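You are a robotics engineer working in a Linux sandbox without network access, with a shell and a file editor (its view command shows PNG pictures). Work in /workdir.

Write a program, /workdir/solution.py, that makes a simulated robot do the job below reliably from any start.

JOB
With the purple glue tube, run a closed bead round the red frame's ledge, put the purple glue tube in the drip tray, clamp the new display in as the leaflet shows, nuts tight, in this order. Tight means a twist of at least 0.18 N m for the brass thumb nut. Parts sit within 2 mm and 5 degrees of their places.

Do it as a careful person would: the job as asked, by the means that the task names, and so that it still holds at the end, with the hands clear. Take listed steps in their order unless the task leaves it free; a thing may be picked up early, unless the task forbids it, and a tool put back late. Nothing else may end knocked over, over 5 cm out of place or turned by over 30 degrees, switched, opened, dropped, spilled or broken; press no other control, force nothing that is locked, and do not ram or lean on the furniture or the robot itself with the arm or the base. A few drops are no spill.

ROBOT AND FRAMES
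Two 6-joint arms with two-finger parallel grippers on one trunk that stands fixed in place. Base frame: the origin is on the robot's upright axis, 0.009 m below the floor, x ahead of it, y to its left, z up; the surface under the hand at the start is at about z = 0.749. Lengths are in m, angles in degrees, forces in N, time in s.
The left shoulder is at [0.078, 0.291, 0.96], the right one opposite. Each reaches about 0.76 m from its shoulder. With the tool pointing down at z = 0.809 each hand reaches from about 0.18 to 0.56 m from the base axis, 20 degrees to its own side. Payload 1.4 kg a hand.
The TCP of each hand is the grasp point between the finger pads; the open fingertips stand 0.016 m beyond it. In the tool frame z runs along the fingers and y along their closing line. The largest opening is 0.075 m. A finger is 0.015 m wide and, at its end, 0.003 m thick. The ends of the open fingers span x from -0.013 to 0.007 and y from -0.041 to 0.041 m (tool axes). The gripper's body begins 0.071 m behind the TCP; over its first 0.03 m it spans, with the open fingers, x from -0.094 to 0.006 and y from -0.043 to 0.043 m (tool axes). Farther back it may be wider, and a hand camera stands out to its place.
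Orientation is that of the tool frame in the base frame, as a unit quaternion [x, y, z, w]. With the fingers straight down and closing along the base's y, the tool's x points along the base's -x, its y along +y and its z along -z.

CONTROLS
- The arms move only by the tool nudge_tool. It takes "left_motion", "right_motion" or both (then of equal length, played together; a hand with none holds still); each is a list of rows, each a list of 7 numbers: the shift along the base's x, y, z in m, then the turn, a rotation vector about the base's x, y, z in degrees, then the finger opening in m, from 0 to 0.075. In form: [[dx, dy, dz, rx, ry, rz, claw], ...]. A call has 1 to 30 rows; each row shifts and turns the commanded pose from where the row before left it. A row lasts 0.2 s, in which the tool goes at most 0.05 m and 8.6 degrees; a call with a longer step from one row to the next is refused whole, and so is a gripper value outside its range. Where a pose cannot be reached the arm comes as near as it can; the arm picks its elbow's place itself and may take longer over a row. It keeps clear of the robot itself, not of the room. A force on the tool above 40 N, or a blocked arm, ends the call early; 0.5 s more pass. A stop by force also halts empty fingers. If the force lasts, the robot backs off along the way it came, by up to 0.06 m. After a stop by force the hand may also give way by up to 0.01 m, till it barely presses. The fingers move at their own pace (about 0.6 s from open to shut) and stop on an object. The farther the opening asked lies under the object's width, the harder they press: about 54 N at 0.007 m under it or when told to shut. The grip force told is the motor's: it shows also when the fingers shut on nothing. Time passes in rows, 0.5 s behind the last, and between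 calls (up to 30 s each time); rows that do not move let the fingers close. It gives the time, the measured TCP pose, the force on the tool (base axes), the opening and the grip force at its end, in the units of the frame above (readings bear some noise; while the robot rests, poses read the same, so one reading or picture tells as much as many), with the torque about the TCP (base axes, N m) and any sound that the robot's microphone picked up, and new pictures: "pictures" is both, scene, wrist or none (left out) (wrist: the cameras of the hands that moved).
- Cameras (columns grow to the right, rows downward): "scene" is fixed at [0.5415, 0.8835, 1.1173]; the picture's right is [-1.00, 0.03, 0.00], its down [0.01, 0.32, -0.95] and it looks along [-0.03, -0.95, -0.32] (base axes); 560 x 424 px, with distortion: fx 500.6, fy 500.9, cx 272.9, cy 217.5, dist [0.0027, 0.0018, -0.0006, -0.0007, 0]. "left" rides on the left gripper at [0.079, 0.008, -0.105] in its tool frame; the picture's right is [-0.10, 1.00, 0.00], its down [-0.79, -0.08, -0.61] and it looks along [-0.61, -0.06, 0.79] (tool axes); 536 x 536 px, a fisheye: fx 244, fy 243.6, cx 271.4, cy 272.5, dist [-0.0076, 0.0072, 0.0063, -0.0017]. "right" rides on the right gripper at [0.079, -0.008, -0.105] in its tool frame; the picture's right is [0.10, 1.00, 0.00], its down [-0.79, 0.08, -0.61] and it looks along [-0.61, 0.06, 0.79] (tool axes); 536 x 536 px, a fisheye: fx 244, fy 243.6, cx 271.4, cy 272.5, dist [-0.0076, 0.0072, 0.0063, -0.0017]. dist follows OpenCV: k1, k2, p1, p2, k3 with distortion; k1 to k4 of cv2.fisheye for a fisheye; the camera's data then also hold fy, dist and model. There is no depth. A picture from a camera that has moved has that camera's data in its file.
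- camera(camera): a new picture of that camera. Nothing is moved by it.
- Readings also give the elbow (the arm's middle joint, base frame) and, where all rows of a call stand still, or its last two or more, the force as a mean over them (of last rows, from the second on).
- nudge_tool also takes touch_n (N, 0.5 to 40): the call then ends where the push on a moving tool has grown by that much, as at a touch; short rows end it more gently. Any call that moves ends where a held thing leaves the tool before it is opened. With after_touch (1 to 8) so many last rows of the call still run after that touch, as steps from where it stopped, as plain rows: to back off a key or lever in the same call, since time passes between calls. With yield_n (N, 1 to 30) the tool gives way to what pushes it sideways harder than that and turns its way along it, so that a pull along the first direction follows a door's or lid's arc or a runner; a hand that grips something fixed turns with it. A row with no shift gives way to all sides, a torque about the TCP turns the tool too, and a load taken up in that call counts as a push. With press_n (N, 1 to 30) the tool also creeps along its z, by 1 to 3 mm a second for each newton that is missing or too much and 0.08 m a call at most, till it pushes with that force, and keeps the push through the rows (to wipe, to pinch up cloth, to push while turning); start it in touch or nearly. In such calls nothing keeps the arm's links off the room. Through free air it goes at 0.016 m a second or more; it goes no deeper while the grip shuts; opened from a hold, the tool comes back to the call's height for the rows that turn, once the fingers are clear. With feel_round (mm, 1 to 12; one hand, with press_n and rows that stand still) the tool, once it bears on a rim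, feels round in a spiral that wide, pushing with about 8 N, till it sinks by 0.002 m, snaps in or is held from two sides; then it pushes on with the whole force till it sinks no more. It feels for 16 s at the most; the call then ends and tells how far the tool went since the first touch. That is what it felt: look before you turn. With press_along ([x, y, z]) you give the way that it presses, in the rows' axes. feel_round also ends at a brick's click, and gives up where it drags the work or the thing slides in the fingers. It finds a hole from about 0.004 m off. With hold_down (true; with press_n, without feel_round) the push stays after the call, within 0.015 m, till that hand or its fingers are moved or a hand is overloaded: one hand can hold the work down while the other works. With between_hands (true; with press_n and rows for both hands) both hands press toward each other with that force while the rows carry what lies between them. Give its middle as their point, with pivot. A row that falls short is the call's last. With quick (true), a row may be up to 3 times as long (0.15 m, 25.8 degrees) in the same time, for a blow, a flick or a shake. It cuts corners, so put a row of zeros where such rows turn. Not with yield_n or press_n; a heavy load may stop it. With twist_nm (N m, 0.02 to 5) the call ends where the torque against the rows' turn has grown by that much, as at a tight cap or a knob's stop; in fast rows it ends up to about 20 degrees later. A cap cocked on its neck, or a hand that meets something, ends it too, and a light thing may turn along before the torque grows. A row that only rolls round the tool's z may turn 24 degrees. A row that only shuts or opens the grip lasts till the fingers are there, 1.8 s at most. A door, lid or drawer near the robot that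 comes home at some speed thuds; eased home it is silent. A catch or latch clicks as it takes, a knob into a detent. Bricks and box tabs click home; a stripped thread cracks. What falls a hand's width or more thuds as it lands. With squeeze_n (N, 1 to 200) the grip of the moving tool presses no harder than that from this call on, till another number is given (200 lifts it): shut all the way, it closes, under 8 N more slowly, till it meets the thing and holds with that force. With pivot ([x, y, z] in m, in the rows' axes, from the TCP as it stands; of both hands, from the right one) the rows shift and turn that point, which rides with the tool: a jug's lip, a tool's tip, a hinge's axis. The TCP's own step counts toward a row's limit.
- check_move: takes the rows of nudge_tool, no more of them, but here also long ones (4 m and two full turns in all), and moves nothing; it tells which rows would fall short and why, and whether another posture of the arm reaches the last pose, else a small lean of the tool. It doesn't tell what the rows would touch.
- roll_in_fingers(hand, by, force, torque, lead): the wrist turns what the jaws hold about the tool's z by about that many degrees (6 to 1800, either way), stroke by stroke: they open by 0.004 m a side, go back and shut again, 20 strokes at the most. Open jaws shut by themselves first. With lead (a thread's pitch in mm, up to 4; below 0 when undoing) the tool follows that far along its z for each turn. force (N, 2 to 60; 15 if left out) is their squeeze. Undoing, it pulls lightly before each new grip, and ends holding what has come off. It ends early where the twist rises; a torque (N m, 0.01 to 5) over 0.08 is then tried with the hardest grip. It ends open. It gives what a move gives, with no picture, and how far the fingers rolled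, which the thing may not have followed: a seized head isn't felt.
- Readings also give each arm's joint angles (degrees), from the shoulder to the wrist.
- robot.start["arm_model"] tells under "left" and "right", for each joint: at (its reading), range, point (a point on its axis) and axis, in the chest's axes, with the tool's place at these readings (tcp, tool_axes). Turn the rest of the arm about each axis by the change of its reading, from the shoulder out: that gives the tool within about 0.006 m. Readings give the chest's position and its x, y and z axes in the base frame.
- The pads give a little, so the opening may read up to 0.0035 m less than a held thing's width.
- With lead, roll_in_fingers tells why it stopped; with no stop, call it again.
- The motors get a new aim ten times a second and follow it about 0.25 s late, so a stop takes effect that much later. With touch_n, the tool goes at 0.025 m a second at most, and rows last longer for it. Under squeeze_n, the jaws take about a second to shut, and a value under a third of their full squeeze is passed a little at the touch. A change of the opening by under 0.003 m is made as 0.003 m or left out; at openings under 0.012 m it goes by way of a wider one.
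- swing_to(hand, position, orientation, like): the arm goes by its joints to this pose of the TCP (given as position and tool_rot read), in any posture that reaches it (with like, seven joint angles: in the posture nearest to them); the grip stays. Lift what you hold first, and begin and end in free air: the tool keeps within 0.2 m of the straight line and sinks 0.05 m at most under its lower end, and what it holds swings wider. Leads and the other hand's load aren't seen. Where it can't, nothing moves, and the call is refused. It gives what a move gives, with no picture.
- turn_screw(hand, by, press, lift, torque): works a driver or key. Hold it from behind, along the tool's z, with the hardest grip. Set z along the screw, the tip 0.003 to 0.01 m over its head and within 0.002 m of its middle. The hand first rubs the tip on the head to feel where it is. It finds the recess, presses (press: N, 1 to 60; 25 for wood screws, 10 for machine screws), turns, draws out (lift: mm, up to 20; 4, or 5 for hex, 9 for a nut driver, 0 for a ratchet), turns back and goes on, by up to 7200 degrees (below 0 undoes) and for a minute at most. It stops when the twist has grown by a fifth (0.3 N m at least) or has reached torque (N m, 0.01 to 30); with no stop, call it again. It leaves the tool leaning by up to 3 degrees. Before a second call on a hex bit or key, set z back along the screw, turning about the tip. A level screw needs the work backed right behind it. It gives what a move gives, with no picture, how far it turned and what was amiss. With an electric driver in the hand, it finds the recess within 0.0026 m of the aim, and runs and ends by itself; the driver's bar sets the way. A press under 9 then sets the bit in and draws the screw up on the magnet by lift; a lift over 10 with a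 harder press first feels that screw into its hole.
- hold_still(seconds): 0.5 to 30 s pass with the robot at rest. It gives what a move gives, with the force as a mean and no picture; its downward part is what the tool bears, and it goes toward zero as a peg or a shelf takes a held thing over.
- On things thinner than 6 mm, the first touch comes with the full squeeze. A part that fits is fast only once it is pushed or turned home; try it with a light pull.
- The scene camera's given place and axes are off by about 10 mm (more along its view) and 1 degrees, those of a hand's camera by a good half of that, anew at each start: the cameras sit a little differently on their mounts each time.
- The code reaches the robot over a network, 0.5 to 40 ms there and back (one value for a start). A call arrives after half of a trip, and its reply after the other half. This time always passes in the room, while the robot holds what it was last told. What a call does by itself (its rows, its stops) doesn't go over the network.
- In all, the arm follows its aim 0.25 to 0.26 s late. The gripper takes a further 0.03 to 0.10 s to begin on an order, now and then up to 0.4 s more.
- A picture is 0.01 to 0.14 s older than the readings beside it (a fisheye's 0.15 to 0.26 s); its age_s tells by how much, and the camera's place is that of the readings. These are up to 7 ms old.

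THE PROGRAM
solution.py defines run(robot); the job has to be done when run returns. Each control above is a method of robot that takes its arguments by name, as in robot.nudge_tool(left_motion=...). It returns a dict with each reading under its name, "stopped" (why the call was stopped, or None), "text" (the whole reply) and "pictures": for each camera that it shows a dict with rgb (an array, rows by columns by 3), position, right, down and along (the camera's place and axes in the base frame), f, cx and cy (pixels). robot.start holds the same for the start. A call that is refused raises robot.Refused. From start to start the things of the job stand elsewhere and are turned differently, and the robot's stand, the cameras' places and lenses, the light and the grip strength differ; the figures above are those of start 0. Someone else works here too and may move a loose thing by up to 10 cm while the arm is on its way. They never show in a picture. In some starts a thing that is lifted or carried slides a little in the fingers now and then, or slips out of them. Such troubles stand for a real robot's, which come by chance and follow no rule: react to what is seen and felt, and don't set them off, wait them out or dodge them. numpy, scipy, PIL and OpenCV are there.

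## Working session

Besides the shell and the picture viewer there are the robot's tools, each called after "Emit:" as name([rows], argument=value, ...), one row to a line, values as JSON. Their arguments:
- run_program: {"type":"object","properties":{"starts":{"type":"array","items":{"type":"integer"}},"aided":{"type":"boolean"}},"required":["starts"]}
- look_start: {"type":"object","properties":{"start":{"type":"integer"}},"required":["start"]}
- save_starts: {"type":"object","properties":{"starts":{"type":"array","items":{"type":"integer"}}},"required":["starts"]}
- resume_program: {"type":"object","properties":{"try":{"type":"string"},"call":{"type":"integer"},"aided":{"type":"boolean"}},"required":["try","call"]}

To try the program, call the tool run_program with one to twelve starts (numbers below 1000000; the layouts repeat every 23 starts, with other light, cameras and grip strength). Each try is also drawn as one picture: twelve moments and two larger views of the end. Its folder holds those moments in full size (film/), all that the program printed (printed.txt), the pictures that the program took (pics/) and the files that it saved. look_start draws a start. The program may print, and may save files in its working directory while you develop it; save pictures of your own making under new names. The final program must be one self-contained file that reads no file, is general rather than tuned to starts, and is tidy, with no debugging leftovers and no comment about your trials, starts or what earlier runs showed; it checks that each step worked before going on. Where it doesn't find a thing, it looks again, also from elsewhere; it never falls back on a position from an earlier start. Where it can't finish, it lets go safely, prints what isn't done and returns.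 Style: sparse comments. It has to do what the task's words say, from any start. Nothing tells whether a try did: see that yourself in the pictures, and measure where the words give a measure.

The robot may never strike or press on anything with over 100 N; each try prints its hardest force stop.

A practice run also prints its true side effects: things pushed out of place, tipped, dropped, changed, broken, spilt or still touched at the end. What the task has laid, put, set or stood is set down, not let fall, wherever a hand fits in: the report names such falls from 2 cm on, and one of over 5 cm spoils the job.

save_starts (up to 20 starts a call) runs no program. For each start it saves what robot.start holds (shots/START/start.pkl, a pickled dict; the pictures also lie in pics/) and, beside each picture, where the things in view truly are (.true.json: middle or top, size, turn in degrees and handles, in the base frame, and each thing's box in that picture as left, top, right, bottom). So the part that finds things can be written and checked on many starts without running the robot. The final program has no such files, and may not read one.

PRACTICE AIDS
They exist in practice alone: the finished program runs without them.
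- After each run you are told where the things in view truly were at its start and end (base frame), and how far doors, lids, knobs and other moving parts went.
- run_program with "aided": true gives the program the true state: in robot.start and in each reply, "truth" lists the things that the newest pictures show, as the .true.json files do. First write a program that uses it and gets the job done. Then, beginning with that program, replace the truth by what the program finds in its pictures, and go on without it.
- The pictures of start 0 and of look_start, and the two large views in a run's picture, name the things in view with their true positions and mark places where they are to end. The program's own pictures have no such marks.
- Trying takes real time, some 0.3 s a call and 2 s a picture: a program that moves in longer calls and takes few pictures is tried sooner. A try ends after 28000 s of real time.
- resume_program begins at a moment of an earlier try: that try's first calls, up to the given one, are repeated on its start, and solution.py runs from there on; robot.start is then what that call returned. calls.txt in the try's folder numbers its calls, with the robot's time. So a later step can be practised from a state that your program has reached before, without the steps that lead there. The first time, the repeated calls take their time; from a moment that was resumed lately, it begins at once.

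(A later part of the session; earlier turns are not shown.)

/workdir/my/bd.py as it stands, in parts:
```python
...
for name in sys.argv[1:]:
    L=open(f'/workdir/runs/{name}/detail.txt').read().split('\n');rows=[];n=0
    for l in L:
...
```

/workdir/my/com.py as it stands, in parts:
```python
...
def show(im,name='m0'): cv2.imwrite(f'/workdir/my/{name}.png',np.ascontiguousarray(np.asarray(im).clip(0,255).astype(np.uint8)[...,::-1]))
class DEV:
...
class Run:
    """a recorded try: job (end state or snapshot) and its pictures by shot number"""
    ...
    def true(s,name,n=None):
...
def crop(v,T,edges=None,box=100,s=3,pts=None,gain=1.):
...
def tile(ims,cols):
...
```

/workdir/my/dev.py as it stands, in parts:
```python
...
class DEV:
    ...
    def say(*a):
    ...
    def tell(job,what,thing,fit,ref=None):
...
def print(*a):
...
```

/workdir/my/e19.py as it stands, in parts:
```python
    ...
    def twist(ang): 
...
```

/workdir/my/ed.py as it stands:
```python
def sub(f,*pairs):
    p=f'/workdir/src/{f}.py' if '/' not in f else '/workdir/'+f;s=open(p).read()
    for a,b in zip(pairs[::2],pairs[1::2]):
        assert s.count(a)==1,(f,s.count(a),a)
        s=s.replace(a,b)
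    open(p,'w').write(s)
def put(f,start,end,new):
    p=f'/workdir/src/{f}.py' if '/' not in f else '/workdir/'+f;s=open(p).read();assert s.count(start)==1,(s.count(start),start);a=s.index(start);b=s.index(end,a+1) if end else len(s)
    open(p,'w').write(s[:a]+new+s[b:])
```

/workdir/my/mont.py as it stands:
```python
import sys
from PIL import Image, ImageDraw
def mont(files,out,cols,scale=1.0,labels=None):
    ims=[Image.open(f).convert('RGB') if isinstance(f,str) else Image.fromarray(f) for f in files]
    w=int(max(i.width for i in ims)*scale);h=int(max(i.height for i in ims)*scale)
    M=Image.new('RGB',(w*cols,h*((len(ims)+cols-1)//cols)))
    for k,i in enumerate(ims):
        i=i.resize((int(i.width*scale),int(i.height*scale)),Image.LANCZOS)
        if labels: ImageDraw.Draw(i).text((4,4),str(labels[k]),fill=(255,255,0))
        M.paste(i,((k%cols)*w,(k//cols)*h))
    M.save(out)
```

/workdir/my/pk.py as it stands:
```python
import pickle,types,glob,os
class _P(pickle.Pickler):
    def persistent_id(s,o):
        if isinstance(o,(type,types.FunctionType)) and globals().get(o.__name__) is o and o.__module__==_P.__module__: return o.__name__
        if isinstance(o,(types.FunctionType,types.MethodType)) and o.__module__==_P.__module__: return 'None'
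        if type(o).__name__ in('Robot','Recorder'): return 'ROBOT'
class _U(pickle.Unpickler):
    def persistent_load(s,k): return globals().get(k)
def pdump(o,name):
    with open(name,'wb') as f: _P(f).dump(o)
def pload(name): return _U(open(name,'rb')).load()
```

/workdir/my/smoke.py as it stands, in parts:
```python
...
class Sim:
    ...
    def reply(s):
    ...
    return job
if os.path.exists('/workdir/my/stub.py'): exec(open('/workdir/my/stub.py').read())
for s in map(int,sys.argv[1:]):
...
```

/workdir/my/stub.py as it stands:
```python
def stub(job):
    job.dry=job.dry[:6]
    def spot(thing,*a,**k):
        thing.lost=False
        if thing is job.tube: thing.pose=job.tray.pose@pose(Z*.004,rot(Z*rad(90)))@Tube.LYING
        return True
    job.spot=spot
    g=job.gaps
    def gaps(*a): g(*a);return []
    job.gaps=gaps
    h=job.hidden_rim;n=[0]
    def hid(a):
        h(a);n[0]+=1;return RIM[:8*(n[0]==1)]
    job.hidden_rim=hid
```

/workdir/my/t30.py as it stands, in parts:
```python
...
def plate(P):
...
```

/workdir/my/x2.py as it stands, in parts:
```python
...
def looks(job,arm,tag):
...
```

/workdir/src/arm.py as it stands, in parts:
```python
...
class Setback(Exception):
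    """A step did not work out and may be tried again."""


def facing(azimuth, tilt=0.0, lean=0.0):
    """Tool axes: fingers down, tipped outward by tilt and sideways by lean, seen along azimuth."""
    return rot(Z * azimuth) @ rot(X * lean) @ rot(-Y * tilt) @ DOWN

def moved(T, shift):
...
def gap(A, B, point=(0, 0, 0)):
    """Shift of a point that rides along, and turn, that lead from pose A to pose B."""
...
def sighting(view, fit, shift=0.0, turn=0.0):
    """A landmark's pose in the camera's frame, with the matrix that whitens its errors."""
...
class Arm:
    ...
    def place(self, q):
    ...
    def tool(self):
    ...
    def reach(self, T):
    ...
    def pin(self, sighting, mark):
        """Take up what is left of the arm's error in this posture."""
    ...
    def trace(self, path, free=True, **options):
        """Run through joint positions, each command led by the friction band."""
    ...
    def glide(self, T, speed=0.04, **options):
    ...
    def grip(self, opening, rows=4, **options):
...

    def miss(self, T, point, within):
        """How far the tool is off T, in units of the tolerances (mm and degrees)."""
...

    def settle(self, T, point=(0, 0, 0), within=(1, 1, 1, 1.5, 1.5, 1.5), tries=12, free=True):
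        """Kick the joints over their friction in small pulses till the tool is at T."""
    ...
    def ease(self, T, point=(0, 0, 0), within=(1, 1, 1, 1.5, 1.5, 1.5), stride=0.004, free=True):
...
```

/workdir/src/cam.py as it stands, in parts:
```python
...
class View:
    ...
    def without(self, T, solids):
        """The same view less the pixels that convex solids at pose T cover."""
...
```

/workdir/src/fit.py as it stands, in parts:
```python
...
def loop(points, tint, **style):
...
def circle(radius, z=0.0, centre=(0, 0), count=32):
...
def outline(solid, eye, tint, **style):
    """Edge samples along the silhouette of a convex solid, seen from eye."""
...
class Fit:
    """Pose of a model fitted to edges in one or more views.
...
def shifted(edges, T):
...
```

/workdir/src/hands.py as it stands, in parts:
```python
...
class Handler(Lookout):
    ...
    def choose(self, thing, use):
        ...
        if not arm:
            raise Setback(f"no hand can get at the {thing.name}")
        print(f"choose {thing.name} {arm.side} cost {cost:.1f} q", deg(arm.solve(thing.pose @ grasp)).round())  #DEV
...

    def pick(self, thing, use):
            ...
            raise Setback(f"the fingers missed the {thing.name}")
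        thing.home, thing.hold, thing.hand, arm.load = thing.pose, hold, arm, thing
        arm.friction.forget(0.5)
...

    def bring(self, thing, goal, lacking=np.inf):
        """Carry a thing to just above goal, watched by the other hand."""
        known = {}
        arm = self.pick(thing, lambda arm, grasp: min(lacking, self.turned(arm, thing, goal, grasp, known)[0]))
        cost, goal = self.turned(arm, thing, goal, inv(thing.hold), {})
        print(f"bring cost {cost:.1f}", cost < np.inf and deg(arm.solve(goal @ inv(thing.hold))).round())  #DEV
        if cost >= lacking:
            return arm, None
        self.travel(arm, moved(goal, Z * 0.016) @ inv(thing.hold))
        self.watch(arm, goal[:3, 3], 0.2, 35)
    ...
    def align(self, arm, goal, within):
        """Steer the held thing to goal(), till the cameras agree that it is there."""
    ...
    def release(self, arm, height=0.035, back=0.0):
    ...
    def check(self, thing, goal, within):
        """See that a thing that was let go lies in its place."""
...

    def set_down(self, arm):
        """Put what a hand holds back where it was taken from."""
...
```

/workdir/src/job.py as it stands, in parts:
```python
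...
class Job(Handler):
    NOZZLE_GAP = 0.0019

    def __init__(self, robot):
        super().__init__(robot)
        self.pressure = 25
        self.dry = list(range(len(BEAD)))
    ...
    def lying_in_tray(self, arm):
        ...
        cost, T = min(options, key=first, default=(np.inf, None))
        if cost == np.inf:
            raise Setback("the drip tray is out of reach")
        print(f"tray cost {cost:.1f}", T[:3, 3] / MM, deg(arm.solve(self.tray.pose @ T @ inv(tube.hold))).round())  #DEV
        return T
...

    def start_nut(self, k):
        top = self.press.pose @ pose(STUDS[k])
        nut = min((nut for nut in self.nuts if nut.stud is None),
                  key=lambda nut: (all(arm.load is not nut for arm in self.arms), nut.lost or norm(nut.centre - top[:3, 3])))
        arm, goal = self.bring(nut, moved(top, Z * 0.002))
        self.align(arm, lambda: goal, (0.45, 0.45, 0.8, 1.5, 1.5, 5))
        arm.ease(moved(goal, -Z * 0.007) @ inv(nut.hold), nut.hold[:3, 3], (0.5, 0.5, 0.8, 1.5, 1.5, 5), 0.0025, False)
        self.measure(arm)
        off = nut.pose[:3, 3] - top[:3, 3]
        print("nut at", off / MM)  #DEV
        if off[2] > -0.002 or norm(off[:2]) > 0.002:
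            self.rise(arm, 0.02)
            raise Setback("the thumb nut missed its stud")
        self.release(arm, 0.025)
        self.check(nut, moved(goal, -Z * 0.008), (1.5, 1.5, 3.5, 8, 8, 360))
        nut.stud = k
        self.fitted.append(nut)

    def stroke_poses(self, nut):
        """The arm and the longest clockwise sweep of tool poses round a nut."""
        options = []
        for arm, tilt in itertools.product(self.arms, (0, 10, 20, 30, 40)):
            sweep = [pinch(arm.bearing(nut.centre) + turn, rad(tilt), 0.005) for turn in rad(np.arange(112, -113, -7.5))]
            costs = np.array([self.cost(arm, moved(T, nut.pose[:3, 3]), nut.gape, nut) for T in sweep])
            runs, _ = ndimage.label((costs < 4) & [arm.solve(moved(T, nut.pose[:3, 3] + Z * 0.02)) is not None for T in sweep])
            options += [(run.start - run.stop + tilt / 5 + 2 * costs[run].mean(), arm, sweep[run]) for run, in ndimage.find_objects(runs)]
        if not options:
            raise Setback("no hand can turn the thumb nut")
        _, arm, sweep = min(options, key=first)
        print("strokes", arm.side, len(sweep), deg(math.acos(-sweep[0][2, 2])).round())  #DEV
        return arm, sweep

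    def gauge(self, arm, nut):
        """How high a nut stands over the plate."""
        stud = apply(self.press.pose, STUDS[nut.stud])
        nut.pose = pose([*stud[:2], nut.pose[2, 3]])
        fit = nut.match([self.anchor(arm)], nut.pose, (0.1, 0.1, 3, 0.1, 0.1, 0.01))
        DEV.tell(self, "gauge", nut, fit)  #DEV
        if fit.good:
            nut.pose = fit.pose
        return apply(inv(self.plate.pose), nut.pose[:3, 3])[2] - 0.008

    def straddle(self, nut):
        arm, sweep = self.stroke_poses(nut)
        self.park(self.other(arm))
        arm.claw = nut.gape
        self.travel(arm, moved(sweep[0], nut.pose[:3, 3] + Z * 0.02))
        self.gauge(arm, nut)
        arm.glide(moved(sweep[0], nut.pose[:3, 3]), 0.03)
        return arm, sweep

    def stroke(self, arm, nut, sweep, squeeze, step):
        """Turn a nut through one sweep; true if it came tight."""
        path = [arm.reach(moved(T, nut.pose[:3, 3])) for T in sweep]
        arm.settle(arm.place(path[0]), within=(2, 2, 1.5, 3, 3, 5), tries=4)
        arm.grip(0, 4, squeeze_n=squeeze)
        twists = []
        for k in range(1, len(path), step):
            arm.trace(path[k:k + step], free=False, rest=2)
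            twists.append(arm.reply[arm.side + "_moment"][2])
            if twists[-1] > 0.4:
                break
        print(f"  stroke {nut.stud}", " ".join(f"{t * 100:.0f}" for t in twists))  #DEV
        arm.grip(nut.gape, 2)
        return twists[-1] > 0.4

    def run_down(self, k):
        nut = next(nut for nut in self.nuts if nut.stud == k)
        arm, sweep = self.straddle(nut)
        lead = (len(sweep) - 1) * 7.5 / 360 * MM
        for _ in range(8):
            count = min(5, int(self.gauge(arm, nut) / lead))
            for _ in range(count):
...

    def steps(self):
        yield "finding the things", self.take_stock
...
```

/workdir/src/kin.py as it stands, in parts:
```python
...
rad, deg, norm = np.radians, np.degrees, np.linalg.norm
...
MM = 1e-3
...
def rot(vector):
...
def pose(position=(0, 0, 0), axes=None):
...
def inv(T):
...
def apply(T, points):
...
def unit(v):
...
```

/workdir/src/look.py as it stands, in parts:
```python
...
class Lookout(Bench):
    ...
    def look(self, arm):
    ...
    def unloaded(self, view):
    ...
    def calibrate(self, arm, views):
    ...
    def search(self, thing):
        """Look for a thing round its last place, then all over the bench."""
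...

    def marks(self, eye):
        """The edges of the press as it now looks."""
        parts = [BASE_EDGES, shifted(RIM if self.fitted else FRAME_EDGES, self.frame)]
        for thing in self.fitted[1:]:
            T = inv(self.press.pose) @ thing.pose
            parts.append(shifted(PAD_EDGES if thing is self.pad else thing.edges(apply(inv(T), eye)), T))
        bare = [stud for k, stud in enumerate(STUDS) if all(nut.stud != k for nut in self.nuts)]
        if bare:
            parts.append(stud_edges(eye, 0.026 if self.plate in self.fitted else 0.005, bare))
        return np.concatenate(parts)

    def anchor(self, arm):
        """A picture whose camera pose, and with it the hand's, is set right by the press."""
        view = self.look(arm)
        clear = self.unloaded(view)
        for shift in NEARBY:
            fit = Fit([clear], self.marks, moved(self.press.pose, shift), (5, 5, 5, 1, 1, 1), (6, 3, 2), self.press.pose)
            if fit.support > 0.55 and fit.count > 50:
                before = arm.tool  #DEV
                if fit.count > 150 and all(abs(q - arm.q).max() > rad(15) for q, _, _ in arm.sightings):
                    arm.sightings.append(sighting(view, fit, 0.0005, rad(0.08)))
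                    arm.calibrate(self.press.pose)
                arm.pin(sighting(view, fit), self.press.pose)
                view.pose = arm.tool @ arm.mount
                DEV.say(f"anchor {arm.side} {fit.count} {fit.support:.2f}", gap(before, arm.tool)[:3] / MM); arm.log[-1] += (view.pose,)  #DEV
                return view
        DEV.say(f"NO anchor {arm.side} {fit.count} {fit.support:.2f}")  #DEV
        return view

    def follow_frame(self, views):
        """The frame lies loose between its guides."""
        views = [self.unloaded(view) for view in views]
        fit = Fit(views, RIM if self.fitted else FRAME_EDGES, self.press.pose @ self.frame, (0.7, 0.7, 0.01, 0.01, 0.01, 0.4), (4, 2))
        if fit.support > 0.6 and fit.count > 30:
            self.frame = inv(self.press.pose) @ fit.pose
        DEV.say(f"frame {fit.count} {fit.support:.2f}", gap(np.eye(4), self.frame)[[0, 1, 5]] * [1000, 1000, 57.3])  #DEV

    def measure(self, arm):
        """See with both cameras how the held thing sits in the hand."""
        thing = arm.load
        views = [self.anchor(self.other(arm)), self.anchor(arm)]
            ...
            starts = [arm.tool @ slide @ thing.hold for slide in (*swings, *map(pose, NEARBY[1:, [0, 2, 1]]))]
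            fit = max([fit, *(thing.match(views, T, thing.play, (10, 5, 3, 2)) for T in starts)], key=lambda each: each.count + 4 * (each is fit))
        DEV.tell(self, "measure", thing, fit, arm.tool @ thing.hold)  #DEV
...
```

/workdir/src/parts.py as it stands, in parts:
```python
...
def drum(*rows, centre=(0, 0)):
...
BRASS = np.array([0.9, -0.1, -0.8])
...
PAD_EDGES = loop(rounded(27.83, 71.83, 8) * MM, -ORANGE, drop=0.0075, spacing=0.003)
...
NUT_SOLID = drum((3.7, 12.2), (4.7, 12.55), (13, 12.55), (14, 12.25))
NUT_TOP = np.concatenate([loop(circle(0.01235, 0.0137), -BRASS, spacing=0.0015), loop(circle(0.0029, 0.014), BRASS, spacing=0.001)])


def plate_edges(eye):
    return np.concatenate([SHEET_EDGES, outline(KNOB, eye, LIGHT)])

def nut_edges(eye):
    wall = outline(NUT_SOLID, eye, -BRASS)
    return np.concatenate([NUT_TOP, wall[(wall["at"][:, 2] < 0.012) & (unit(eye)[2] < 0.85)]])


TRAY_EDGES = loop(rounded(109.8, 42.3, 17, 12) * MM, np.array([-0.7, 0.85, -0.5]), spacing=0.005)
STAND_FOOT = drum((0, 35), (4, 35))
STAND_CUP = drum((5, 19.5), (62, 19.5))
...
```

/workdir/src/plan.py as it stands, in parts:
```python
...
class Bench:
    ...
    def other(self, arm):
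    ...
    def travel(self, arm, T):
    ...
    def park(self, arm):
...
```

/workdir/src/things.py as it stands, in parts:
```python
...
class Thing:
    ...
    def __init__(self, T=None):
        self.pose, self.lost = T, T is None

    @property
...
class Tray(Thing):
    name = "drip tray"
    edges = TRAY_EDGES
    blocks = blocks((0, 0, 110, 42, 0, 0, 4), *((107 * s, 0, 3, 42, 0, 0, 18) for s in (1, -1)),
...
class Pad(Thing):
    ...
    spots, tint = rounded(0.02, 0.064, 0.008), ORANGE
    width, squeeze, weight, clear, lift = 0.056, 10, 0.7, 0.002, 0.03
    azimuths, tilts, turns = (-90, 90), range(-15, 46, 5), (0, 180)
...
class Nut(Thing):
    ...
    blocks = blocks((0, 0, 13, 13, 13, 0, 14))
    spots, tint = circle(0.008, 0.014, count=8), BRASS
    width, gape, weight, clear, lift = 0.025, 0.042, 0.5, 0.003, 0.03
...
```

View /workdir/my/m0.png

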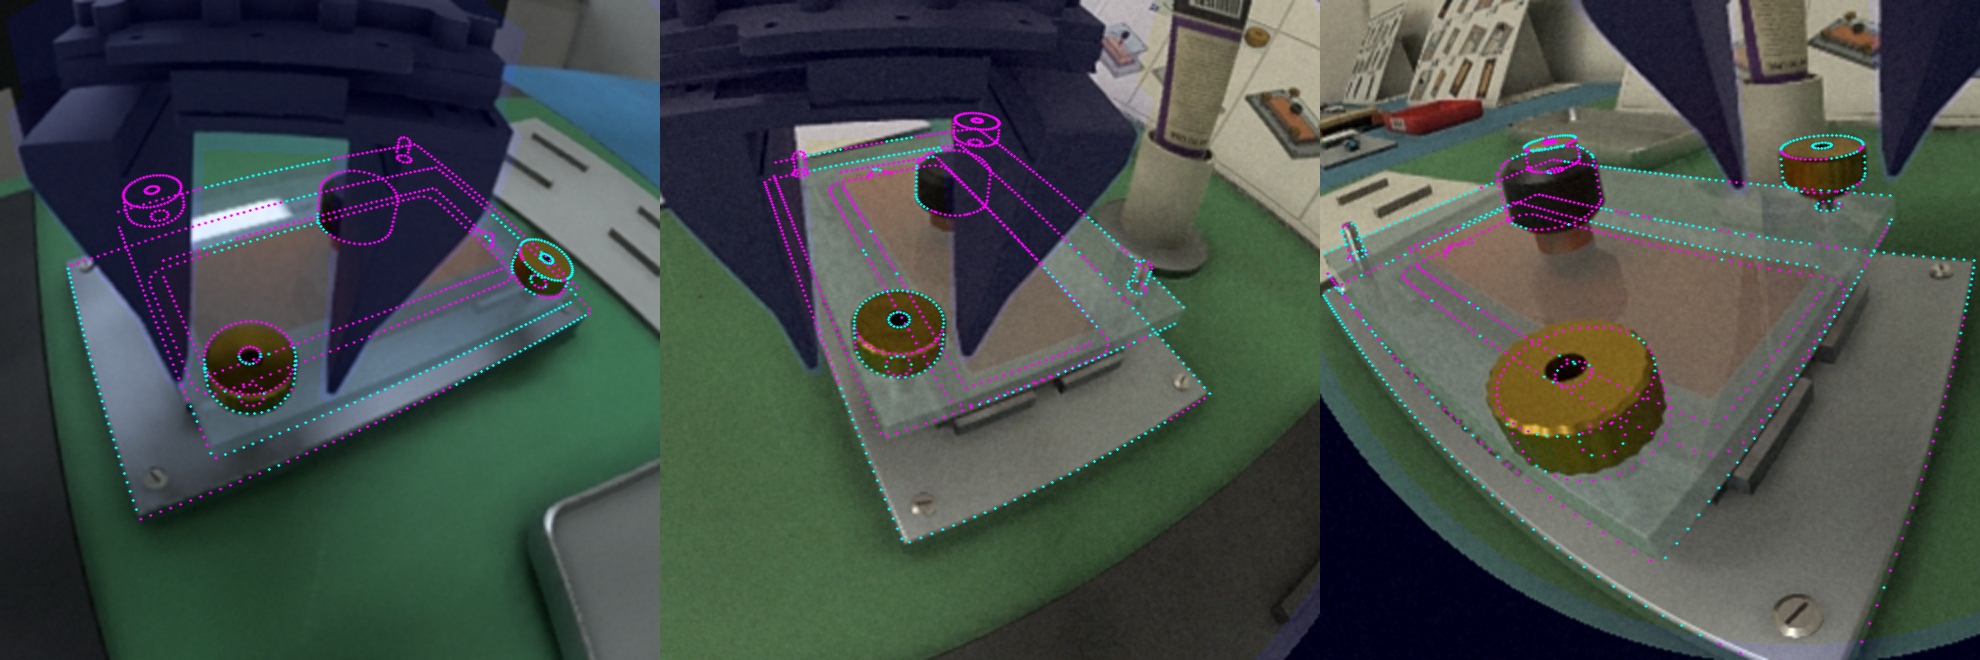

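```bash
cd /workdir/my && python3 - <<'E'
from ed import *
put('look','    def marks(self, eye):','    def follow_frame','''    def marks(self, eye):
        """The edges of the press as it now looks."""
        covered = self.plate in self.fitted
        parts = [BASE_EDGES]
        if not covered:
            parts.append(shifted(RIM if self.fitted else FRAME_EDGES, self.frame))
        if self.pad in self.fitted:
            T = inv(self.press.pose) @ self.fitted[-1].pose
            parts.append(shifted(plate_edges(apply(inv(T), eye)) if covered else PAD_EDGES, T))
        bare = [stud for k, stud in enumerate(STUDS) if all(nut.stud != k for nut in self.nuts)]
        if bare:
            parts.append(stud_edges(eye, 0.026 if covered else 0.005, bare))
        return np.concatenate(parts)

    def find_marks(self, view):
        view, fits = self.unloaded(view), []
        for nut in self.nuts:
            if nut.stud is not None:
                view = view.without(nut.pose, nut.solids)
        for shift, reaches in [(0, (6, 3, 2)), *((shift, (10, 6, 3, 2)) for shift in NEARBY)]:
            fits.append(Fit([view], self.marks, moved(self.press.pose, shift), (5, 5, 5, 1, 1, 1), reaches, self.press.pose))
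            if fits[-1].support > 0.75:
                break
        return max(fits, key=lambda fit: fit.count)

    def anchor(self, arm):
        """A picture whose camera pose, and with it the hand's, is set right by the press."""
        view = self.look(arm)
        fit = self.find_marks(view)
        before = arm.tool  #DEV
        if fit.support > 0.45 and fit.count > 50:
            if fit.support > 0.65 and fit.count > 150 and all(abs(q - arm.q).max() > rad(15) for q, _, _ in arm.sightings):
                arm.sightings.append(sighting(view, fit, 0.0005, rad(0.08)))
                arm.calibrate(self.press.pose)
            arm.pin(sighting(view, fit), self.press.pose)
            view.pose = arm.tool @ arm.mount
        DEV.say(f"{'anchor' if fit.support > 0.55 else 'WEAK'} {arm.side} {fit.count} {fit.support:.2f}", gap(before, arm.tool)[:3] / MM); arm.log[-1] += (view.pose,)  #DEV
        return view

''')
E
cat > t68.py <<'E'
from com import *
import re
for name in sys.argv[1:]:
    txt=open(f'/workdir/runs/{name}/detail.txt').read()
    step=0;r=None
    for l in txt.split('\n'):
        m=re.search(r'== step (\d+)',l)
        if m: step=int(m[1]);r=None
        if 'gauge' in l:
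            n=int(l[1:l.index(']')])
            r=r or Run(name,f's{step}');j=r.job;j.fitted=j.fitted[:3];v=r.view(n)
            nut=max((x for x in j.nuts if x.stud is not None),key=lambda x:x.stud);s=apply(j.press.pose,STUDS[nut.stud])
            c=min((c for c,t in r.true('nut',n)),key=lambda c:norm(c-s))
            nut.pose=pose([*s[:2],c[2]-.007])
            f=j.find_marks(v);a=v.arm;a.q=v.q;a.play=(v.q[0]-1e-3,v.q[0]+1e-3);a.pin(sighting(v,f),j.press.pose);v.pose=a.tool@a.mount
            g=nut.match([v],nut.pose,(.3,.3,3,.1,.1,.01));h=nut.match([v],nut.pose,(3,3,.1,.1,.1,.01))
            print(n,f.count,'%.2f'%f.support,'| nut %.2f dz %.1f'%(g.support,(g.pose[2,3]-nut.pose[2,3])*1000),'%.2f'%h.support,((h.pose-nut.pose)[:2,3]*1000).round(1),end=' ;; ')
    print()
E
python3 t68.py 039_start21 039_start16 039_start3
```

```text
79 318 0.86 | nut 0.46 dz 0.3 0.47 [0.2 0.1] ;; 80 322 0.95 | nut 0.63 dz 0.6 0.63 [-0.3  0.4] ;; 81 307 0.93 | nut 0.57 dz 0.6 0.53 [-0.2  0.5] ;; 82 310 0.93 | nut 0.53 dz 0.1 0.54 [-0.1 -0.1] ;; 96 402 0.89 | nut 0.63 dz 1.4 0.61 [-1.  -0.3] ;; 97 398 0.88 | nut 0.69 dz 1.2 0.69 [-0.9 -0.3] ;; 98 374 0.83 | nut 0.67 dz 1.4 0.67 [-1.1 -0.2] ;; 99 369 0.83 | nut 0.69 dz 0.2 0.69 [-0.2 -0.6] ;; 
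85 300 0.78 | nut 0.59 dz -0.4 0.59 [ 0.1 -0.4] ;; 86 294 0.82 | nut 0.75 dz -0.4 0.73 [ 0.  -0.3] ;; 87 285 0.80 | nut 0.74 dz -0.3 0.74 [ 0.  -0.2] ;; 88 285 0.79 | nut 0.71 dz -0.7 0.71 [-0.1 -0.5] ;; 104 372 0.82 | nut 0.69 dz 0.8 0.66 [-0.3  0.4] ;; 105 353 0.78 | nut 0.78 dz 0.7 0.78 [-0.2  0.5] ;; 106 365 0.80 | nut 0.77 dz 0.7 0.76 [-0.3  0.5] ;; 107 374 0.82 | nut 0.76 dz 0.8 0.75 [-0.4  0.4] ;; 121 269 0.96 | nut 0.70 dz 0.2 0.70 [0.  0.2] ;; 122 235 0.88 | nut 0.79 dz 0.2 0.79 [-0.1  0.1] ;; 123 219 0.85 | nut 0.73 dz 0.1 0.73 [-0.   0.1] ;; 124 223 0.86 | nut 0.78 dz 0.1 0.78 [0.1 0.1] ;; 
93 301 0.89 | nut 0.74 dz -0.5 0.76 [-0.  -0.7] ;; 94 271 0.82 | nut 0.94 dz -0.4 0.93 [-0.1 -0.6] ;; 95 269 0.88 | nut 0.91 dz -0.5 0.90 [-0.2 -0.7] ;; 96 281 0.89 | nut 0.73 dz 0.5 0.73 [0.9 0.2] ;; 97 242 0.82 | nut 0.91 dz 0.5 0.90 [0.8 0.3] ;; 98 266 0.88 | nut 0.84 dz 0.4 0.83 [0.2 0.7] ;; 99 230 0.77 | nut 0.91 dz -1.1 0.82 [-1.2 -0.8] ;; 121 195 0.66 | nut 0.73 dz 0.2 0.74 [0.4 0.1] ;; 122 226 0.76 | nut 0.74 dz 0.7 0.75 [-1.2  1.1] ;; 123 219 0.75 | nut 0.75 dz 0.7 0.72 [-1.1  1. ] ;; 124 209 0.74 | nut 0.77 dz 0.5 0.77 [-1.3  0.9] ;; 140 300 0.72 | nut 0.73 dz -0.5 0.72 [-1.  -0.1] ;; 141 283 0.65 | nut 0.74 dz -0.4 0.70 [-0.9 -0.5] ;; 142 302 0.68 | nut 0.74 dz -0.2 0.72 [-0.4 -0. ] ;; 143 289 0.67 | nut 0.71 dz 0.3 0.73 [1.  0.6] ;; 144 290 0.68 | nut 0.79 dz -0.1 0.77 [-0.1  0. ] ;; 145 278 0.64 | nut 0.71 dz 0.5 0.76 [1.5 1. ] ;; 146 244 0.57 | nut 0.69 dz 0.3 0.73 [0.9 0.6] ;; 147 253 0.60 | nut 0.72 dz 0.2 0.73 [0.3 0.3] ;; 148 244 0.56 | nut 0.73 dz 0.5 0.74 [1.8 1.4] ;; 
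```

```bash
cd /workdir/my && cat > t69.py <<'E'
from com import *
import re
for name in sys.argv[1:]:
    txt=open(f'/workdir/runs/{name}/detail.txt').read();r=Run(name)
    for l in txt.split('\n'):
        if 'gripped' in l: print();print(l.split()[2][:5],end=': ')
        if 'measure thumb' in l:
            n=int(l[1:l.index(']')]);v=re.findall(r'\[([^\]]*)\]',l)
            at=np.array(v[2].split(),float);c,t=min(r.true('nut',n),key=lambda x:norm(x[0]-apply(r.job.press.pose,at[:3]*MM)))
            print(n,l.split()[5],'t%.0f/%d'%(np.hypot(*at[3:5]),t['tilt']),end='; ')
E
python3 t69.py 039_start21 039_start16 039_start3 | grep thumb; cat ../src/scan.py | sed -n 1,60p
```

```text
thumb: 68 0.76 t5/1; 70 0.75 t5/5; 72 0.73 t1/8; 74 0.74 t1/8; 76 0.74 t1/8; 
thumb: 87 0.76 t6/0; 89 0.73 t0/5; 91 0.75 t1/5; 93 0.78 t1/1; 
thumb: 104 0.63 t5/0; 106 0.64 t13/5; 108 0.62 t11/5; 110 0.59 t0/5; 112 0.49 t0/5; 
thumb: 119 0.65 t5/0; 121 0.66 t1/5; 123 0.61 t1/1; 125 0.66 t1/2; 127 0.62 t1/2; 
thumb: 76 0.61 t3/1; 78 0.70 t1/4; 80 0.70 t1/4; 82 0.70 t1/0; 
thumb: 93 0.73 t1/0; 95 0.72 t0/1; 97 0.77 t1/0; 99 0.76 t1/1; 101 0.70 t1/0; 
thumb: 112 0.78 t0/0; 114 0.74 t0/0; 116 0.79 t0/0; 118 0.81 t0/0; 
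thumb: 
thumb: 66 0.78 t0/0; 68 0.81 t1/0; 70 0.78 t0/1; 72 0.82 t0/1; 74 0.83 t0/1; 76 0.79 t0/1; 78 0.79 t0/1; 80 0.78 t0/1; 82 0.82 t1/1; 84 0.82 t1/1; 86 0.80 t1/1; 88 0.79 t1/1; 90 0.80 t0/0; 
thumb: 104 0.73 t0/0; 106 0.75 t0/0; 108 0.74 t0/0; 110 0.68 t0/1; 112 0.76 t1/1; 114 0.75 t1/1; 116 0.78 t1/0; 118 0.76 t1/0; 
thumb: 129 0.81 t1/1; 131 0.80 t1/1; 133 0.70 t1/0; 135 0.78 t1/0; 137 0.82 t1/0; 


# ----------------------------------------------------- searching the bench

CELL = 0.003
BENCH = np.stack(np.meshgrid(np.arange(0.14, 0.86, CELL), np.arange(-0.7, 0.64, CELL), [0.0], indexing="ij"), -1)[:, :, 0]


def around(point, reach):
    inside = abs(BENCH - np.clip(point, BENCH[0, 0], BENCH[-1, -1])) < reach
    return BENCH[np.ix_(inside[:, 0, 0], inside[0, :, 1])]


def sharpness(view, points):
    rays = view.pose[:3, 3] - points
    return np.maximum(rays[..., 2], 0.02) / norm(rays, axis=-1) ** 3


def slopes(views, points):
    """Colour gradient over a level grid, blended from all views."""
    total, weights = 0, 1e-3
    for view in views:
        uv = view.pixel(points)
        colour = view.sample(view.rgb, uv)
        weight = (cv2.erode(view.sees(uv).astype(np.uint8), None) * sharpness(view, points) ** 2).astype(np.float32)
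        total += np.stack([cv2.Sobel(colour, -1, 0, 1), cv2.Sobel(colour, -1, 1, 0)]) * weight[..., None]
        weights += weight[..., None]
    return total / weights / 8


def scan(views, edges, ground, yaws, count):
    """The poses on a level grid where a model's edges show best."""
    edges = edges(Z) if callable(edges) else edges
    edges = edges[edges["kind"] != RIDGE]
    edges = edges[::max(1, len(edges) // 70)]
    rows, cols, rim = *ground.shape[:2], 60

    @functools.cache
    def field(level):
        return slopes(views, ground + Z * level * 0.008)

    @functools.cache
    def response(level, tint, either, sector):
        down, right = field(level) if either else field(level) @ np.float32(tint)[:, None]
        c, s = math.cos(sector * np.pi / 12), math.sin(sector * np.pi / 12)
        across, along = down * c + right * s, norm(right * c - down * s, axis=2)
        across = norm(across, axis=2) if either else across[..., 0]
        return np.pad(cv2.dilate(np.maximum(across - along, 0) / (abs(across) + 1.5), None), rim)

    scores = np.zeros((len(yaws), rows, cols), np.float32)
    for score, yaw in zip(scores, yaws):
        for edge in shifted(edges, pose(axes=rot(Z * yaw))):
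            i, j = np.round(edge["at"][:2] / CELL).astype(int) + rim
            sector = round(math.atan2(edge["out"][1], edge["out"][0]) * 12 / np.pi) % 24
            score += response(round(edge["at"][2] / 0.008), tuple(edge["tint"]), edge["kind"] == EITHER, sector)[i:i + rows, j:j + cols]
        score[:] = cv2.blur(score, (3, 3))
    seeds = []
    for _ in range(count):
        k, i, j = np.unravel_index(scores.argmax(), scores.shape)
        seeds.append(pose(ground[i, j], rot(Z * yaws[k])))
```

```bash
cd /workdir/my && python3 - <<'E'
from ed import *
sub('look','key=lambda each: each.count + 4 * (each is fit))','key=lambda each: each.count * (1 + 0.25 * (each is fit)))')
put('parts','NUT_TOP =','def plate_edges','''NUT_FACES = [np.concatenate([loop(circle(0.01235, rim), -BRASS, spacing=0.0015), loop(circle(0.0029, hole), BRASS, spacing=0.001)])
             for rim, hole in ((0.004, 0), (0.0137, 0.014))]


''')
put('parts','def nut_edges(eye):','TRAY_EDGES','''def nut_edges(eye):
    wall, steep = outline(NUT_SOLID, eye, -BRASS), unit(eye - 0.009 * Z)[2]
    behind = (wall["at"][:, 2] - 0.009) * np.sign(steep) < 0.003
    return np.concatenate([NUT_FACES[int(steep > 0)], wall[behind & (abs(steep) < 0.85)]])


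''')
sub('things','''    width, squeeze, weight, clear, lift = 0.056, 10,''','''    width, squeeze, weight, clear, lift = 0.056, 22,''',
'''        self.pose, self.lost = T, T is None
''','''        self.pose, self.lost, self.home = T, T is None, None
''')
put('things','    spots, tint = circle(0.008, 0.014, count=8), BRASS',None,'''    spots, tint = circle(0.007, 0.011, count=8), BRASS
    width, squeeze, gape, weight, clear, lift = 0.025, 30, 0.042, 0.5, 0.003, 0.03
    azimuths, tilts, turns = range(0, 360, 15), (0, 10, 20, 30, 40, 46, 50, 53, 60, 75, 90, 105, 120, 135), range(0, 360, 15)
    stud = None
    # Upright, on its rim, and upside down.
    RESTING = [np.eye(4), *(pose(Z * 0.0125, rot(Z * heading) @ rot(Y * rad(90))) @ pose(-Z * 0.009) for heading in rad(np.arange(0, 360, 30))),
               pose(Z * 0.014, rot(Y * np.pi))]

    def seeds(self, views, ground, count):
        ways = self.RESTING[:1 if self.home is None else None]
        return [T @ way for T in super().seeds(views, ground, count) for way in ways]
''')
sub('hands','thing.home, thing.hold, thing.hand, arm.load = thing.pose, hold, arm, thing','''if thing.home is None:
            thing.home = thing.pose
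        thing.hold, thing.hand, arm.load = hold, arm, thing''')
E
cat > t70.py <<'E'
from com import *
import time
r=Run('039_start16');j=r.job
nut=next(n for n in j.nuts if n.stud is None);nut.home=np.eye(4)
def test(V,c):
    t=time.time();F=nut.candidates(V,around(c,.18)+Z*j.table)
    print('%.1fs'%(time.time()-t),[(f.count,round(float(f.support),2),round(deg(math.acos(f.pose[2,2]))),round(deg(math.atan2(f.pose[1,2],f.pose[0,2]))),round(1000*norm(apply(f.pose,Z*.007)-c))) for f in F if norm(apply(f.pose,Z*.007)-c)<.02][:6]);return F
c=min((c for c,t in r.true('nut',131)),key=lambda c:c[1])
V=[r.view(n) for n in range(128,132)]
F=test(V,c)
show(tile([crop(v,F[0].pose,nut_edges,box=60,s=5) for v in V+[r.view(132)]],5))
for name,ns in (('039_start16',(125,126)),('039_start16',(72,73)),('039_start16',(89,90)),('039_start16',(108,109)),('039_start21',(64,65)),('039_start21',(83,84)),('039_start3',(62,63))):
    r=Run(name);j=r.job;V=[r.view(n) for n in ns]
    c,t=min(r.true('nut',ns[1]),key=lambda c:norm(c[0]-V[1].tool[:3,3]));print(t['tilt'],end=' ');test(V,c)
E
python3 t70.py
```

```text
3.0s [(209, 0.54, 88, 150, 5), (202, 0.52, 90, -28, 2), (159, 0.44, 25, -163, 7), (166, 0.43, 92, 169, 5), (165, 0.43, 97, -52, 3), (164, 0.42, 90, -14, 2)]
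0 1.7s [(122, 0.73, 4, 117, 2), (118, 0.62, 173, -73, 4), (83, 0.43, 79, -102, 5)]
28 1.7s [(108, 0.65, 30, 174, 2), (81, 0.58, 162, 7, 2)]
0 1.7s [(132, 0.8, 3, -85, 3), (94, 0.49, 104, -37, 2), (91, 0.47, 77, 144, 5), (82, 0.43, 82, 156, 6), (82, 0.42, 103, -30, 2)]
0 1.6s [(154, 0.8, 4, -155, 1), (127, 0.66, 175, 28, 5)]
0 1.7s [(112, 0.58, 4, -81, 1), (103, 0.54, 175, 148, 3)]
0 1.6s [(137, 0.83, 1, -73, 1), (105, 0.63, 178, 98, 3), (81, 0.42, 81, -178, 4)]
0 1.8s [(145, 0.76, 6, 162, 2), (122, 0.64, 173, -11, 3), (82, 0.42, 87, -126, 6)]
```

View /workdir/my/m0.png

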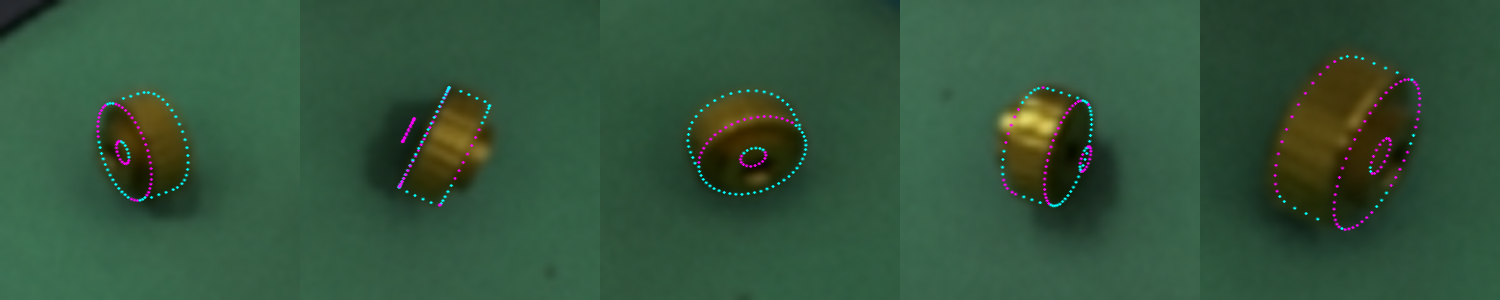

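```bash
cd /workdir/my && cat ../src/tube.py && cat > t71.py <<'E'
from com import *
ims=[]
for name,ns in (('039_start21',((113,2),(77,0),(94,1))),('039_start3',((145,2),(91,0),(119,1)))):
    r=Run(name)
    for n,k in ns:
        v=r.view(n)
        s=apply(r.job.press.pose,STUDS[k])
        c=min((c for c,t in r.true('nut',n)),key=lambda c:norm(c-s))
        T=r.job.nuts[0].match([v],pose(c-Z*.007),(1.5,1.5,1.5,2,2,.01)).pose
        hub=drum((0,7),(3.7,7))
        ims.append(crop(v,T,lambda eye:np.concatenate([nut_edges(eye),outline(hub,eye,-BRASS)]),box=36 if n!=145 else 72,s=8 if n!=145 else 4))
show(tile(ims,6))
E
python3 t71.py
```

```text
# ---------------------------------------------------------------- the tube

def ovals(*rows):
    return np.concatenate([circle(1, z) * [a, b, 1] for z, a, b in rows]) * MM


TUBE_RING = (47.84, 14.37, 13.27)
TUBE_NOZZLE = ovals((5.3, 1.4, 1.4), (14.37, 2.86, 2.86))
TUBE_SHOULDER = ovals((22.46, 11.0, 11.0), (24.17, 13.07, 12.91), TUBE_RING)
TUBE_WAIST = ovals(TUBE_RING, (78.4, 17.7, 10.95))
TUBE_BODY = ovals(TUBE_RING, (79.1, 17.4, 10.67), (117, 20.73, 5.58), (143.3, 22.84, 0.73))
TUBE_CRIMP = ovals((143.3, 22.84, 0.73), (153, 22.84, 0.73))
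TUBE_SOLIDS = [ovals((0, 1, 1), (22, 4, 4)), TUBE_SHOULDER, TUBE_BODY, TUBE_CRIMP]


def tube_edges(eye):
    nozzle = outline(TUBE_NOZZLE, eye, LIGHT, spacing=0.001)
    shoulder = outline(TUBE_SHOULDER, eye, LIGHT, spacing=0.0015)
    waist = outline(TUBE_WAIST, eye, GREEN)
    beside = abs(shoulder["at"] @ unit(np.cross(Z, eye))) > 0.0045
    return np.concatenate([nozzle[nozzle["at"][:, 2] < 0.0125], shoulder[beside & (shoulder["at"][:, 2] < 0.045)],
                           waist[abs(waist["at"][:, 2] - 0.063) < 0.013],
                           toward(loop(ovals(TUBE_RING), LIGHT, kind=RIDGE, spacing=0.0015), eye, 0.4)])


def tube_outline(eye):
    body, crimp = (outline(solid, eye, LIGHT, kind=EITHER, spacing=0.003) for solid in (TUBE_BODY, TUBE_CRIMP))
    band = strand([[-0.02, 0, 0.1454], [0.02, 0, 0.1454]], Z, LIGHT, spacing=0.003)
    return np.concatenate([body[abs(body["at"][:, 2] - 0.0995) < 0.0435], crimp[crimp["at"][:, 2] > 0.1435],
                           band[abs(unit(eye - band["at"])[:, 1]) > 0.3]])
```

View /workdir/my/m0.png

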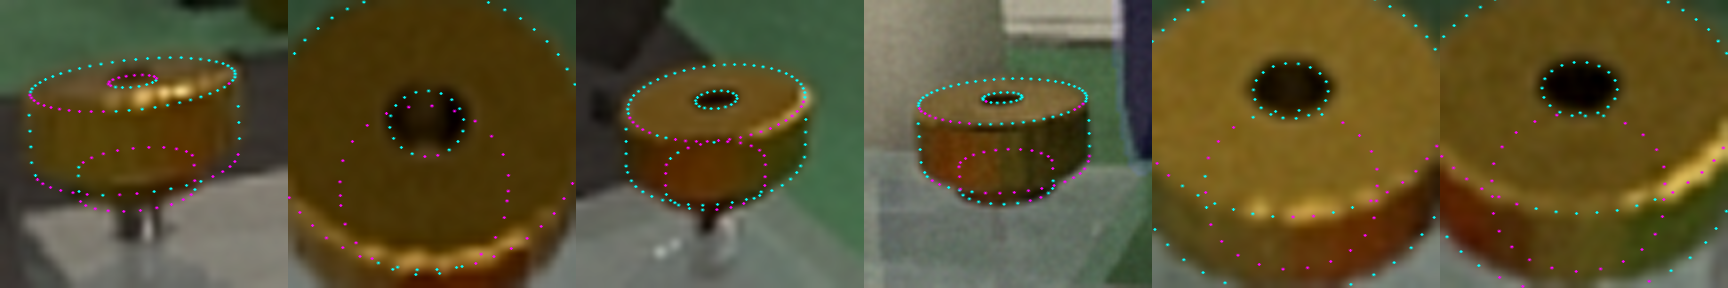

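```bash
cd /workdir/my && python3 - <<'E'
from ed import *
sub('parts','NUT_FACES =','NUT_HUB = drum((0.2, 7), (3.7, 7))\nNUT_FACES =')
put('parts','def nut_edges(eye):','TRAY_EDGES','''def nut_edges(eye):
    steep = unit(eye - 0.009 * Z)[2]
    wall, hub = outline(NUT_SOLID, eye, -BRASS), outline(NUT_HUB, eye, -BRASS, spacing=0.001)
    behind = (wall["at"][:, 2] - 0.009) * np.sign(steep) < 0.003
    head = np.concatenate([NUT_FACES[int(steep > 0)], wall[behind & (abs(steep) < 0.85)]])
    if abs(steep) > 0.5:
        return head
    beside = (abs(head["at"] @ unit(np.cross(Z, eye))) > 0.006) | (head["at"][:, 2] > 0.005)
    return np.concatenate([head[beside], hub[hub["at"][:, 2] < 0.001]])


''')
E
python3 t70.py | cut -c1-120
```

```text
3.3s [(251, 0.62, 91, -30, 2), (203, 0.53, 90, 152, 5), (185, 0.51, 91, 163, 5), (180, 0.47, 94, -53, 3), (186, 0.44, 91
0 1.8s [(122, 0.73, 4, 117, 2), (118, 0.62, 173, -73, 4), (86, 0.45, 103, 74, 4), (83, 0.43, 82, -141, 5)]
28 1.8s [(108, 0.65, 30, 174, 2), (81, 0.58, 162, 7, 2), (84, 0.42, 104, -143, 5)]
0 1.8s [(132, 0.8, 3, -85, 3), (94, 0.49, 104, -37, 2), (85, 0.44, 79, 142, 6), (83, 0.43, 103, -32, 2), (81, 0.42, 82, 
0 1.7s [(154, 0.8, 4, -155, 1), (127, 0.66, 175, 28, 5), (70, 0.42, 123, 18, 6)]
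0 1.7s [(112, 0.58, 4, -81, 1), (103, 0.54, 175, 148, 3), (77, 0.43, 101, 32, 9)]
0 1.6s [(137, 0.83, 1, -73, 1), (105, 0.63, 178, 98, 3), (85, 0.47, 81, -175, 4)]
0 1.7s [(145, 0.76, 6, 162, 2), (122, 0.64, 173, -11, 3), (80, 0.44, 86, 100, 8), (78, 0.43, 86, 97, 9)]
```

```bash
cd /workdir/my && python3 - <<'E'
from ed import *
sub('arm','''    """A step did not work out and may be tried again."""
''','''    """A step did not work out and may be tried again."""


class Awkward(Setback):
    """No grasp serves both to take a thing up and to use it."""
''')
sub('hands','raise Setback(f"no hand can get at the {thing.name}")','raise Awkward(f"no hand can get at the {thing.name}")',
'def bring(self, thing, goal, lacking=np.inf):','def bring(self, thing, goal):',
'min(lacking, self.turned(arm, thing, goal, grasp, known)[0]))','self.turned(arm, thing, goal, grasp, known)[0])',
'''        if cost >= lacking:
            return arm, None
''','''        if cost == np.inf:
            raise Awkward(f"the {thing.name} cannot reach its place as it is held")
''')
put('hands','    def set_down(',None,'''    def set_down(self, arm, place):
        thing = arm.load
        self.travel(arm, moved(place, Z * 0.02) @ inv(thing.hold))
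        arm.glide(moved(place, Z * 0.004) @ inv(thing.hold), 0.02)
        arm.settle(place @ inv(thing.hold), within=(3, 3, 1.2, 3, 3, 3), tries=4, free=False)
        self.release(arm)
''')
put('job','    def start_nut(','    def stroke_poses','''    def start_nut(self, k):
        top = self.press.pose @ pose(STUDS[k])
        nut = min((nut for nut in self.nuts if nut.stud is None),
                  key=lambda nut: (nut.home is None, nut.lost or norm(nut.centre - top[:3, 3])))
        try:
            arm, goal = self.bring(nut, moved(top, Z * 0.002))
        except Awkward:
            self.shunt(nut)
            raise
        self.align(arm, lambda: goal, (0.5, 0.5, 0.8, 1.5, 1.5, 5))
        arm.ease(moved(goal, -Z * 0.007) @ inv(nut.hold), nut.hold[:3, 3], (0.5, 0.5, 0.8, 1.5, 1.5, 5), 0.0025, False)
        self.measure(arm)
        print("nut at", gap(top, nut.pose)[:3] / MM)  #DEV
        if not nut.near(moved(goal, -Z * 0.008), (2.5, 2.5, 4, 15, 15, 360)):
            self.rise(arm, 0.02)
            raise Setback("the thumb nut missed its stud")
        self.release(arm, 0.025)
        self.check(nut, moved(goal, -Z * 0.008), (3, 3, 4, 15, 15, 360))
        nut.stud = k

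    def shunt(self, nut):
        """Set a nut down nearer by, or nearer upright."""
        spots = [other.home[:3, 3] for other in self.nuts if other.home is not None and other.home[2, 2] > 0.99]
        spot = min([*spots, apply(self.press.pose, (-0.038, 0, 0.024))], key=lambda spot: norm(spot[:2] - [0.33, 0]))
        places = [(20 * (1 - way[2, 2]) + 8 * way[0, 2], moved(way, spot + Z * 0.002)) for way in nut.RESTING[:-1]]
        known = {}

        def best(arm, grasp):
            options = [(rank, *self.turned(arm, nut, place, grasp, known)) for rank, place in places]
            return min(((rank + cost, T) for rank, cost, T in options), key=first)

        arm = self.pick(nut, lambda arm, grasp: best(arm, grasp)[0])
        print("shunt", best(arm, inv(nut.hold))[0], best(arm, inv(nut.hold))[1][:3, 2:].T.ravel() * 100)  #DEV
        self.set_down(arm, best(arm, inv(nut.hold))[1])

''')
put('job','    def gauge(','    def steps(','''    def gauge(self, arm, nut):
        """How high a nut stands over the plate."""
        view, stud = self.anchor(arm), apply(self.press.pose, STUDS[nut.stud])
        fit = max((nut.match([view], pose(stud - Z * depth), (0.4, 0.4, 3, 0.1, 0.1, 0.01)) for depth in (0.006, 0.009, 0.012)),
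                  key=lambda fit: fit.count)
        DEV.tell(self, "gauge", nut, fit)  #DEV
        if not fit.good:
            raise Setback("the thumb nut does not show on its stud")
        nut.pose = pose([*stud[:2], fit.pose[2, 3]])
        return apply(inv(self.plate.pose), nut.pose[:3, 3])[2] - 0.008

    def straddle(self, nut):
        arm, sweep = self.stroke_poses(nut)
        self.park(self.other(arm))
        arm.claw = nut.gape
        self.travel(arm, moved(sweep[0], nut.pose[:3, 3] + Z * 0.02))
        self.gauge(arm, nut)
        arm.glide(moved(sweep[0], nut.pose[:3, 3]), 0.03)
        return arm, sweep

    def stroke(self, arm, nut, sweep, squeeze, step):
        """Turn a nut through one sweep; gives the degrees after which it came tight, if it did."""
        path = [arm.reach(moved(T, nut.pose[:3, 3])) for T in sweep]
        arm.settle(arm.place(path[0]), within=(2, 2, 1.5, 3, 3, 5), tries=4)
        arm.grip(0, 4, squeeze_n=squeeze)
        if abs(arm.opening - nut.width) > 0.004:
            raise Setback("the fingers missed the thumb nut")
        turned, twists = np.inf, []
        for k in range(1, len(path), step):
            arm.trace(path[k:k + step], free=False, rest=2)
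            twists.append(arm.twist(nut.centre))
            if twists[-1] > self.TIGHT:
                turned = (k + step - 1) * self.STRIDE
                break
        print(f"  stroke {nut.stud}", " ".join(f"{t * 100:.0f}" for t in twists), "F%.0f" % arm.reply[arm.side + "_finger_force"] if step < 9 else "")  #DEV
        arm.grip(nut.gape, 2)
        return turned

    def run_down(self, k):
        nut = next(nut for nut in self.nuts if nut.stud == k)
        arm, sweep = self.straddle(nut)
        lead = (len(sweep) - 1) * self.STRIDE / 360 * MM
        for _ in range(7):
            count = min(5, int((self.gauge(arm, nut) - 0.0003) / lead))
            if count < 1:
                return self.rise(arm, 0.03)
            for _ in range(count):
                self.stroke(arm, nut, sweep, 15, 30)
                nut.pose = moved(nut.pose, -Z * lead)
                arm.trace([arm.reach(moved(T, nut.pose[:3, 3])) for T in sweep[-2::-1]], rest=1)
        if self.gauge(arm, nut) > 0.0025:
            raise Setback("the thumb nut does not run down its stud")
        self.rise(arm, 0.03)

    def tighten(self):
        """Go round the nuts crosswise till none of them gives any more."""
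        for _ in range(14):
            turns = []
            for nut in sorted(self.nuts, key=lambda nut: nut.stud):
                arm, sweep = self.straddle(nut)
                turns.append(self.stroke(arm, nut, sweep, 50, 3))
                self.rise(arm, 0.03)
            if max(turns) < 30:
                return
        raise Setback("the thumb nuts do not come tight")

''')
sub('job','    NOZZLE_GAP = 0.0019\n','    NOZZLE_GAP = 0.0019\n    STRIDE = 7.5\n    # The twist read holds up to 0.12 N m of the wrist\'s own friction.\n    TIGHT = 0.33\n','rad(np.arange(112, -113, -7.5))','rad(np.arange(112, -113, -self.STRIDE))',
'''        print("strokes", arm.side, len(sweep), deg(math.acos(-sweep[0][2, 2])).round())  #DEV
''','''        hasattr(nut, "said") or print("strokes", arm.side, len(sweep), deg(math.acos(-sweep[0][2, 2])).round()); nut.said = 1  #DEV
''')
sub('arm','''    def miss(self, T, point, within):''','''    def twist(self, point):
        """The torque on the tool about the upright through a point."""
        return (self.reply[self.side + "_moment"] + np.cross(self.tool[:3, 3] - point, self.reply[self.side + "_contact_force"]))[2]

    def miss(self, T, point, within):''')
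sub('my/stub.py','    job.gaps=gaps','''    job.gaps=gaps
    gg=job.gauge
    def gauge(a,nut):
        P=nut.pose;gg(a,nut);nut.pose=P;return apply(inv(job.plate.pose),P[:3,3])[2]-.008
    job.gauge=gauge''')
E
(python3 smoke.py $(seq 0 2 22) > /tmp/a.txt 2>&1 & python3 smoke.py $(seq 1 2 21) > /tmp/b.txt 2>&1; wait); cat /tmp/a.txt /tmp/b.txt | awk '{if($0~/FAIL|rror|line/)print; else printf "%s:%s ",$1,$(NF-2)}'
```

```text
0 145 170 271 331 407 472 628 687 852 FAIL 10 no hand can get at the thumb nut cpu 15
2:1307 4:1309 6:1310 8:1321 10:1309 12:1341 14:1316 16:1299 18:1330 20:1308 22:1314 1:1305 3:1306 5:1321 7:1321 9:1318 11:1307 13:1318 15:1319 17:1310 19:1291 21:1314 
```

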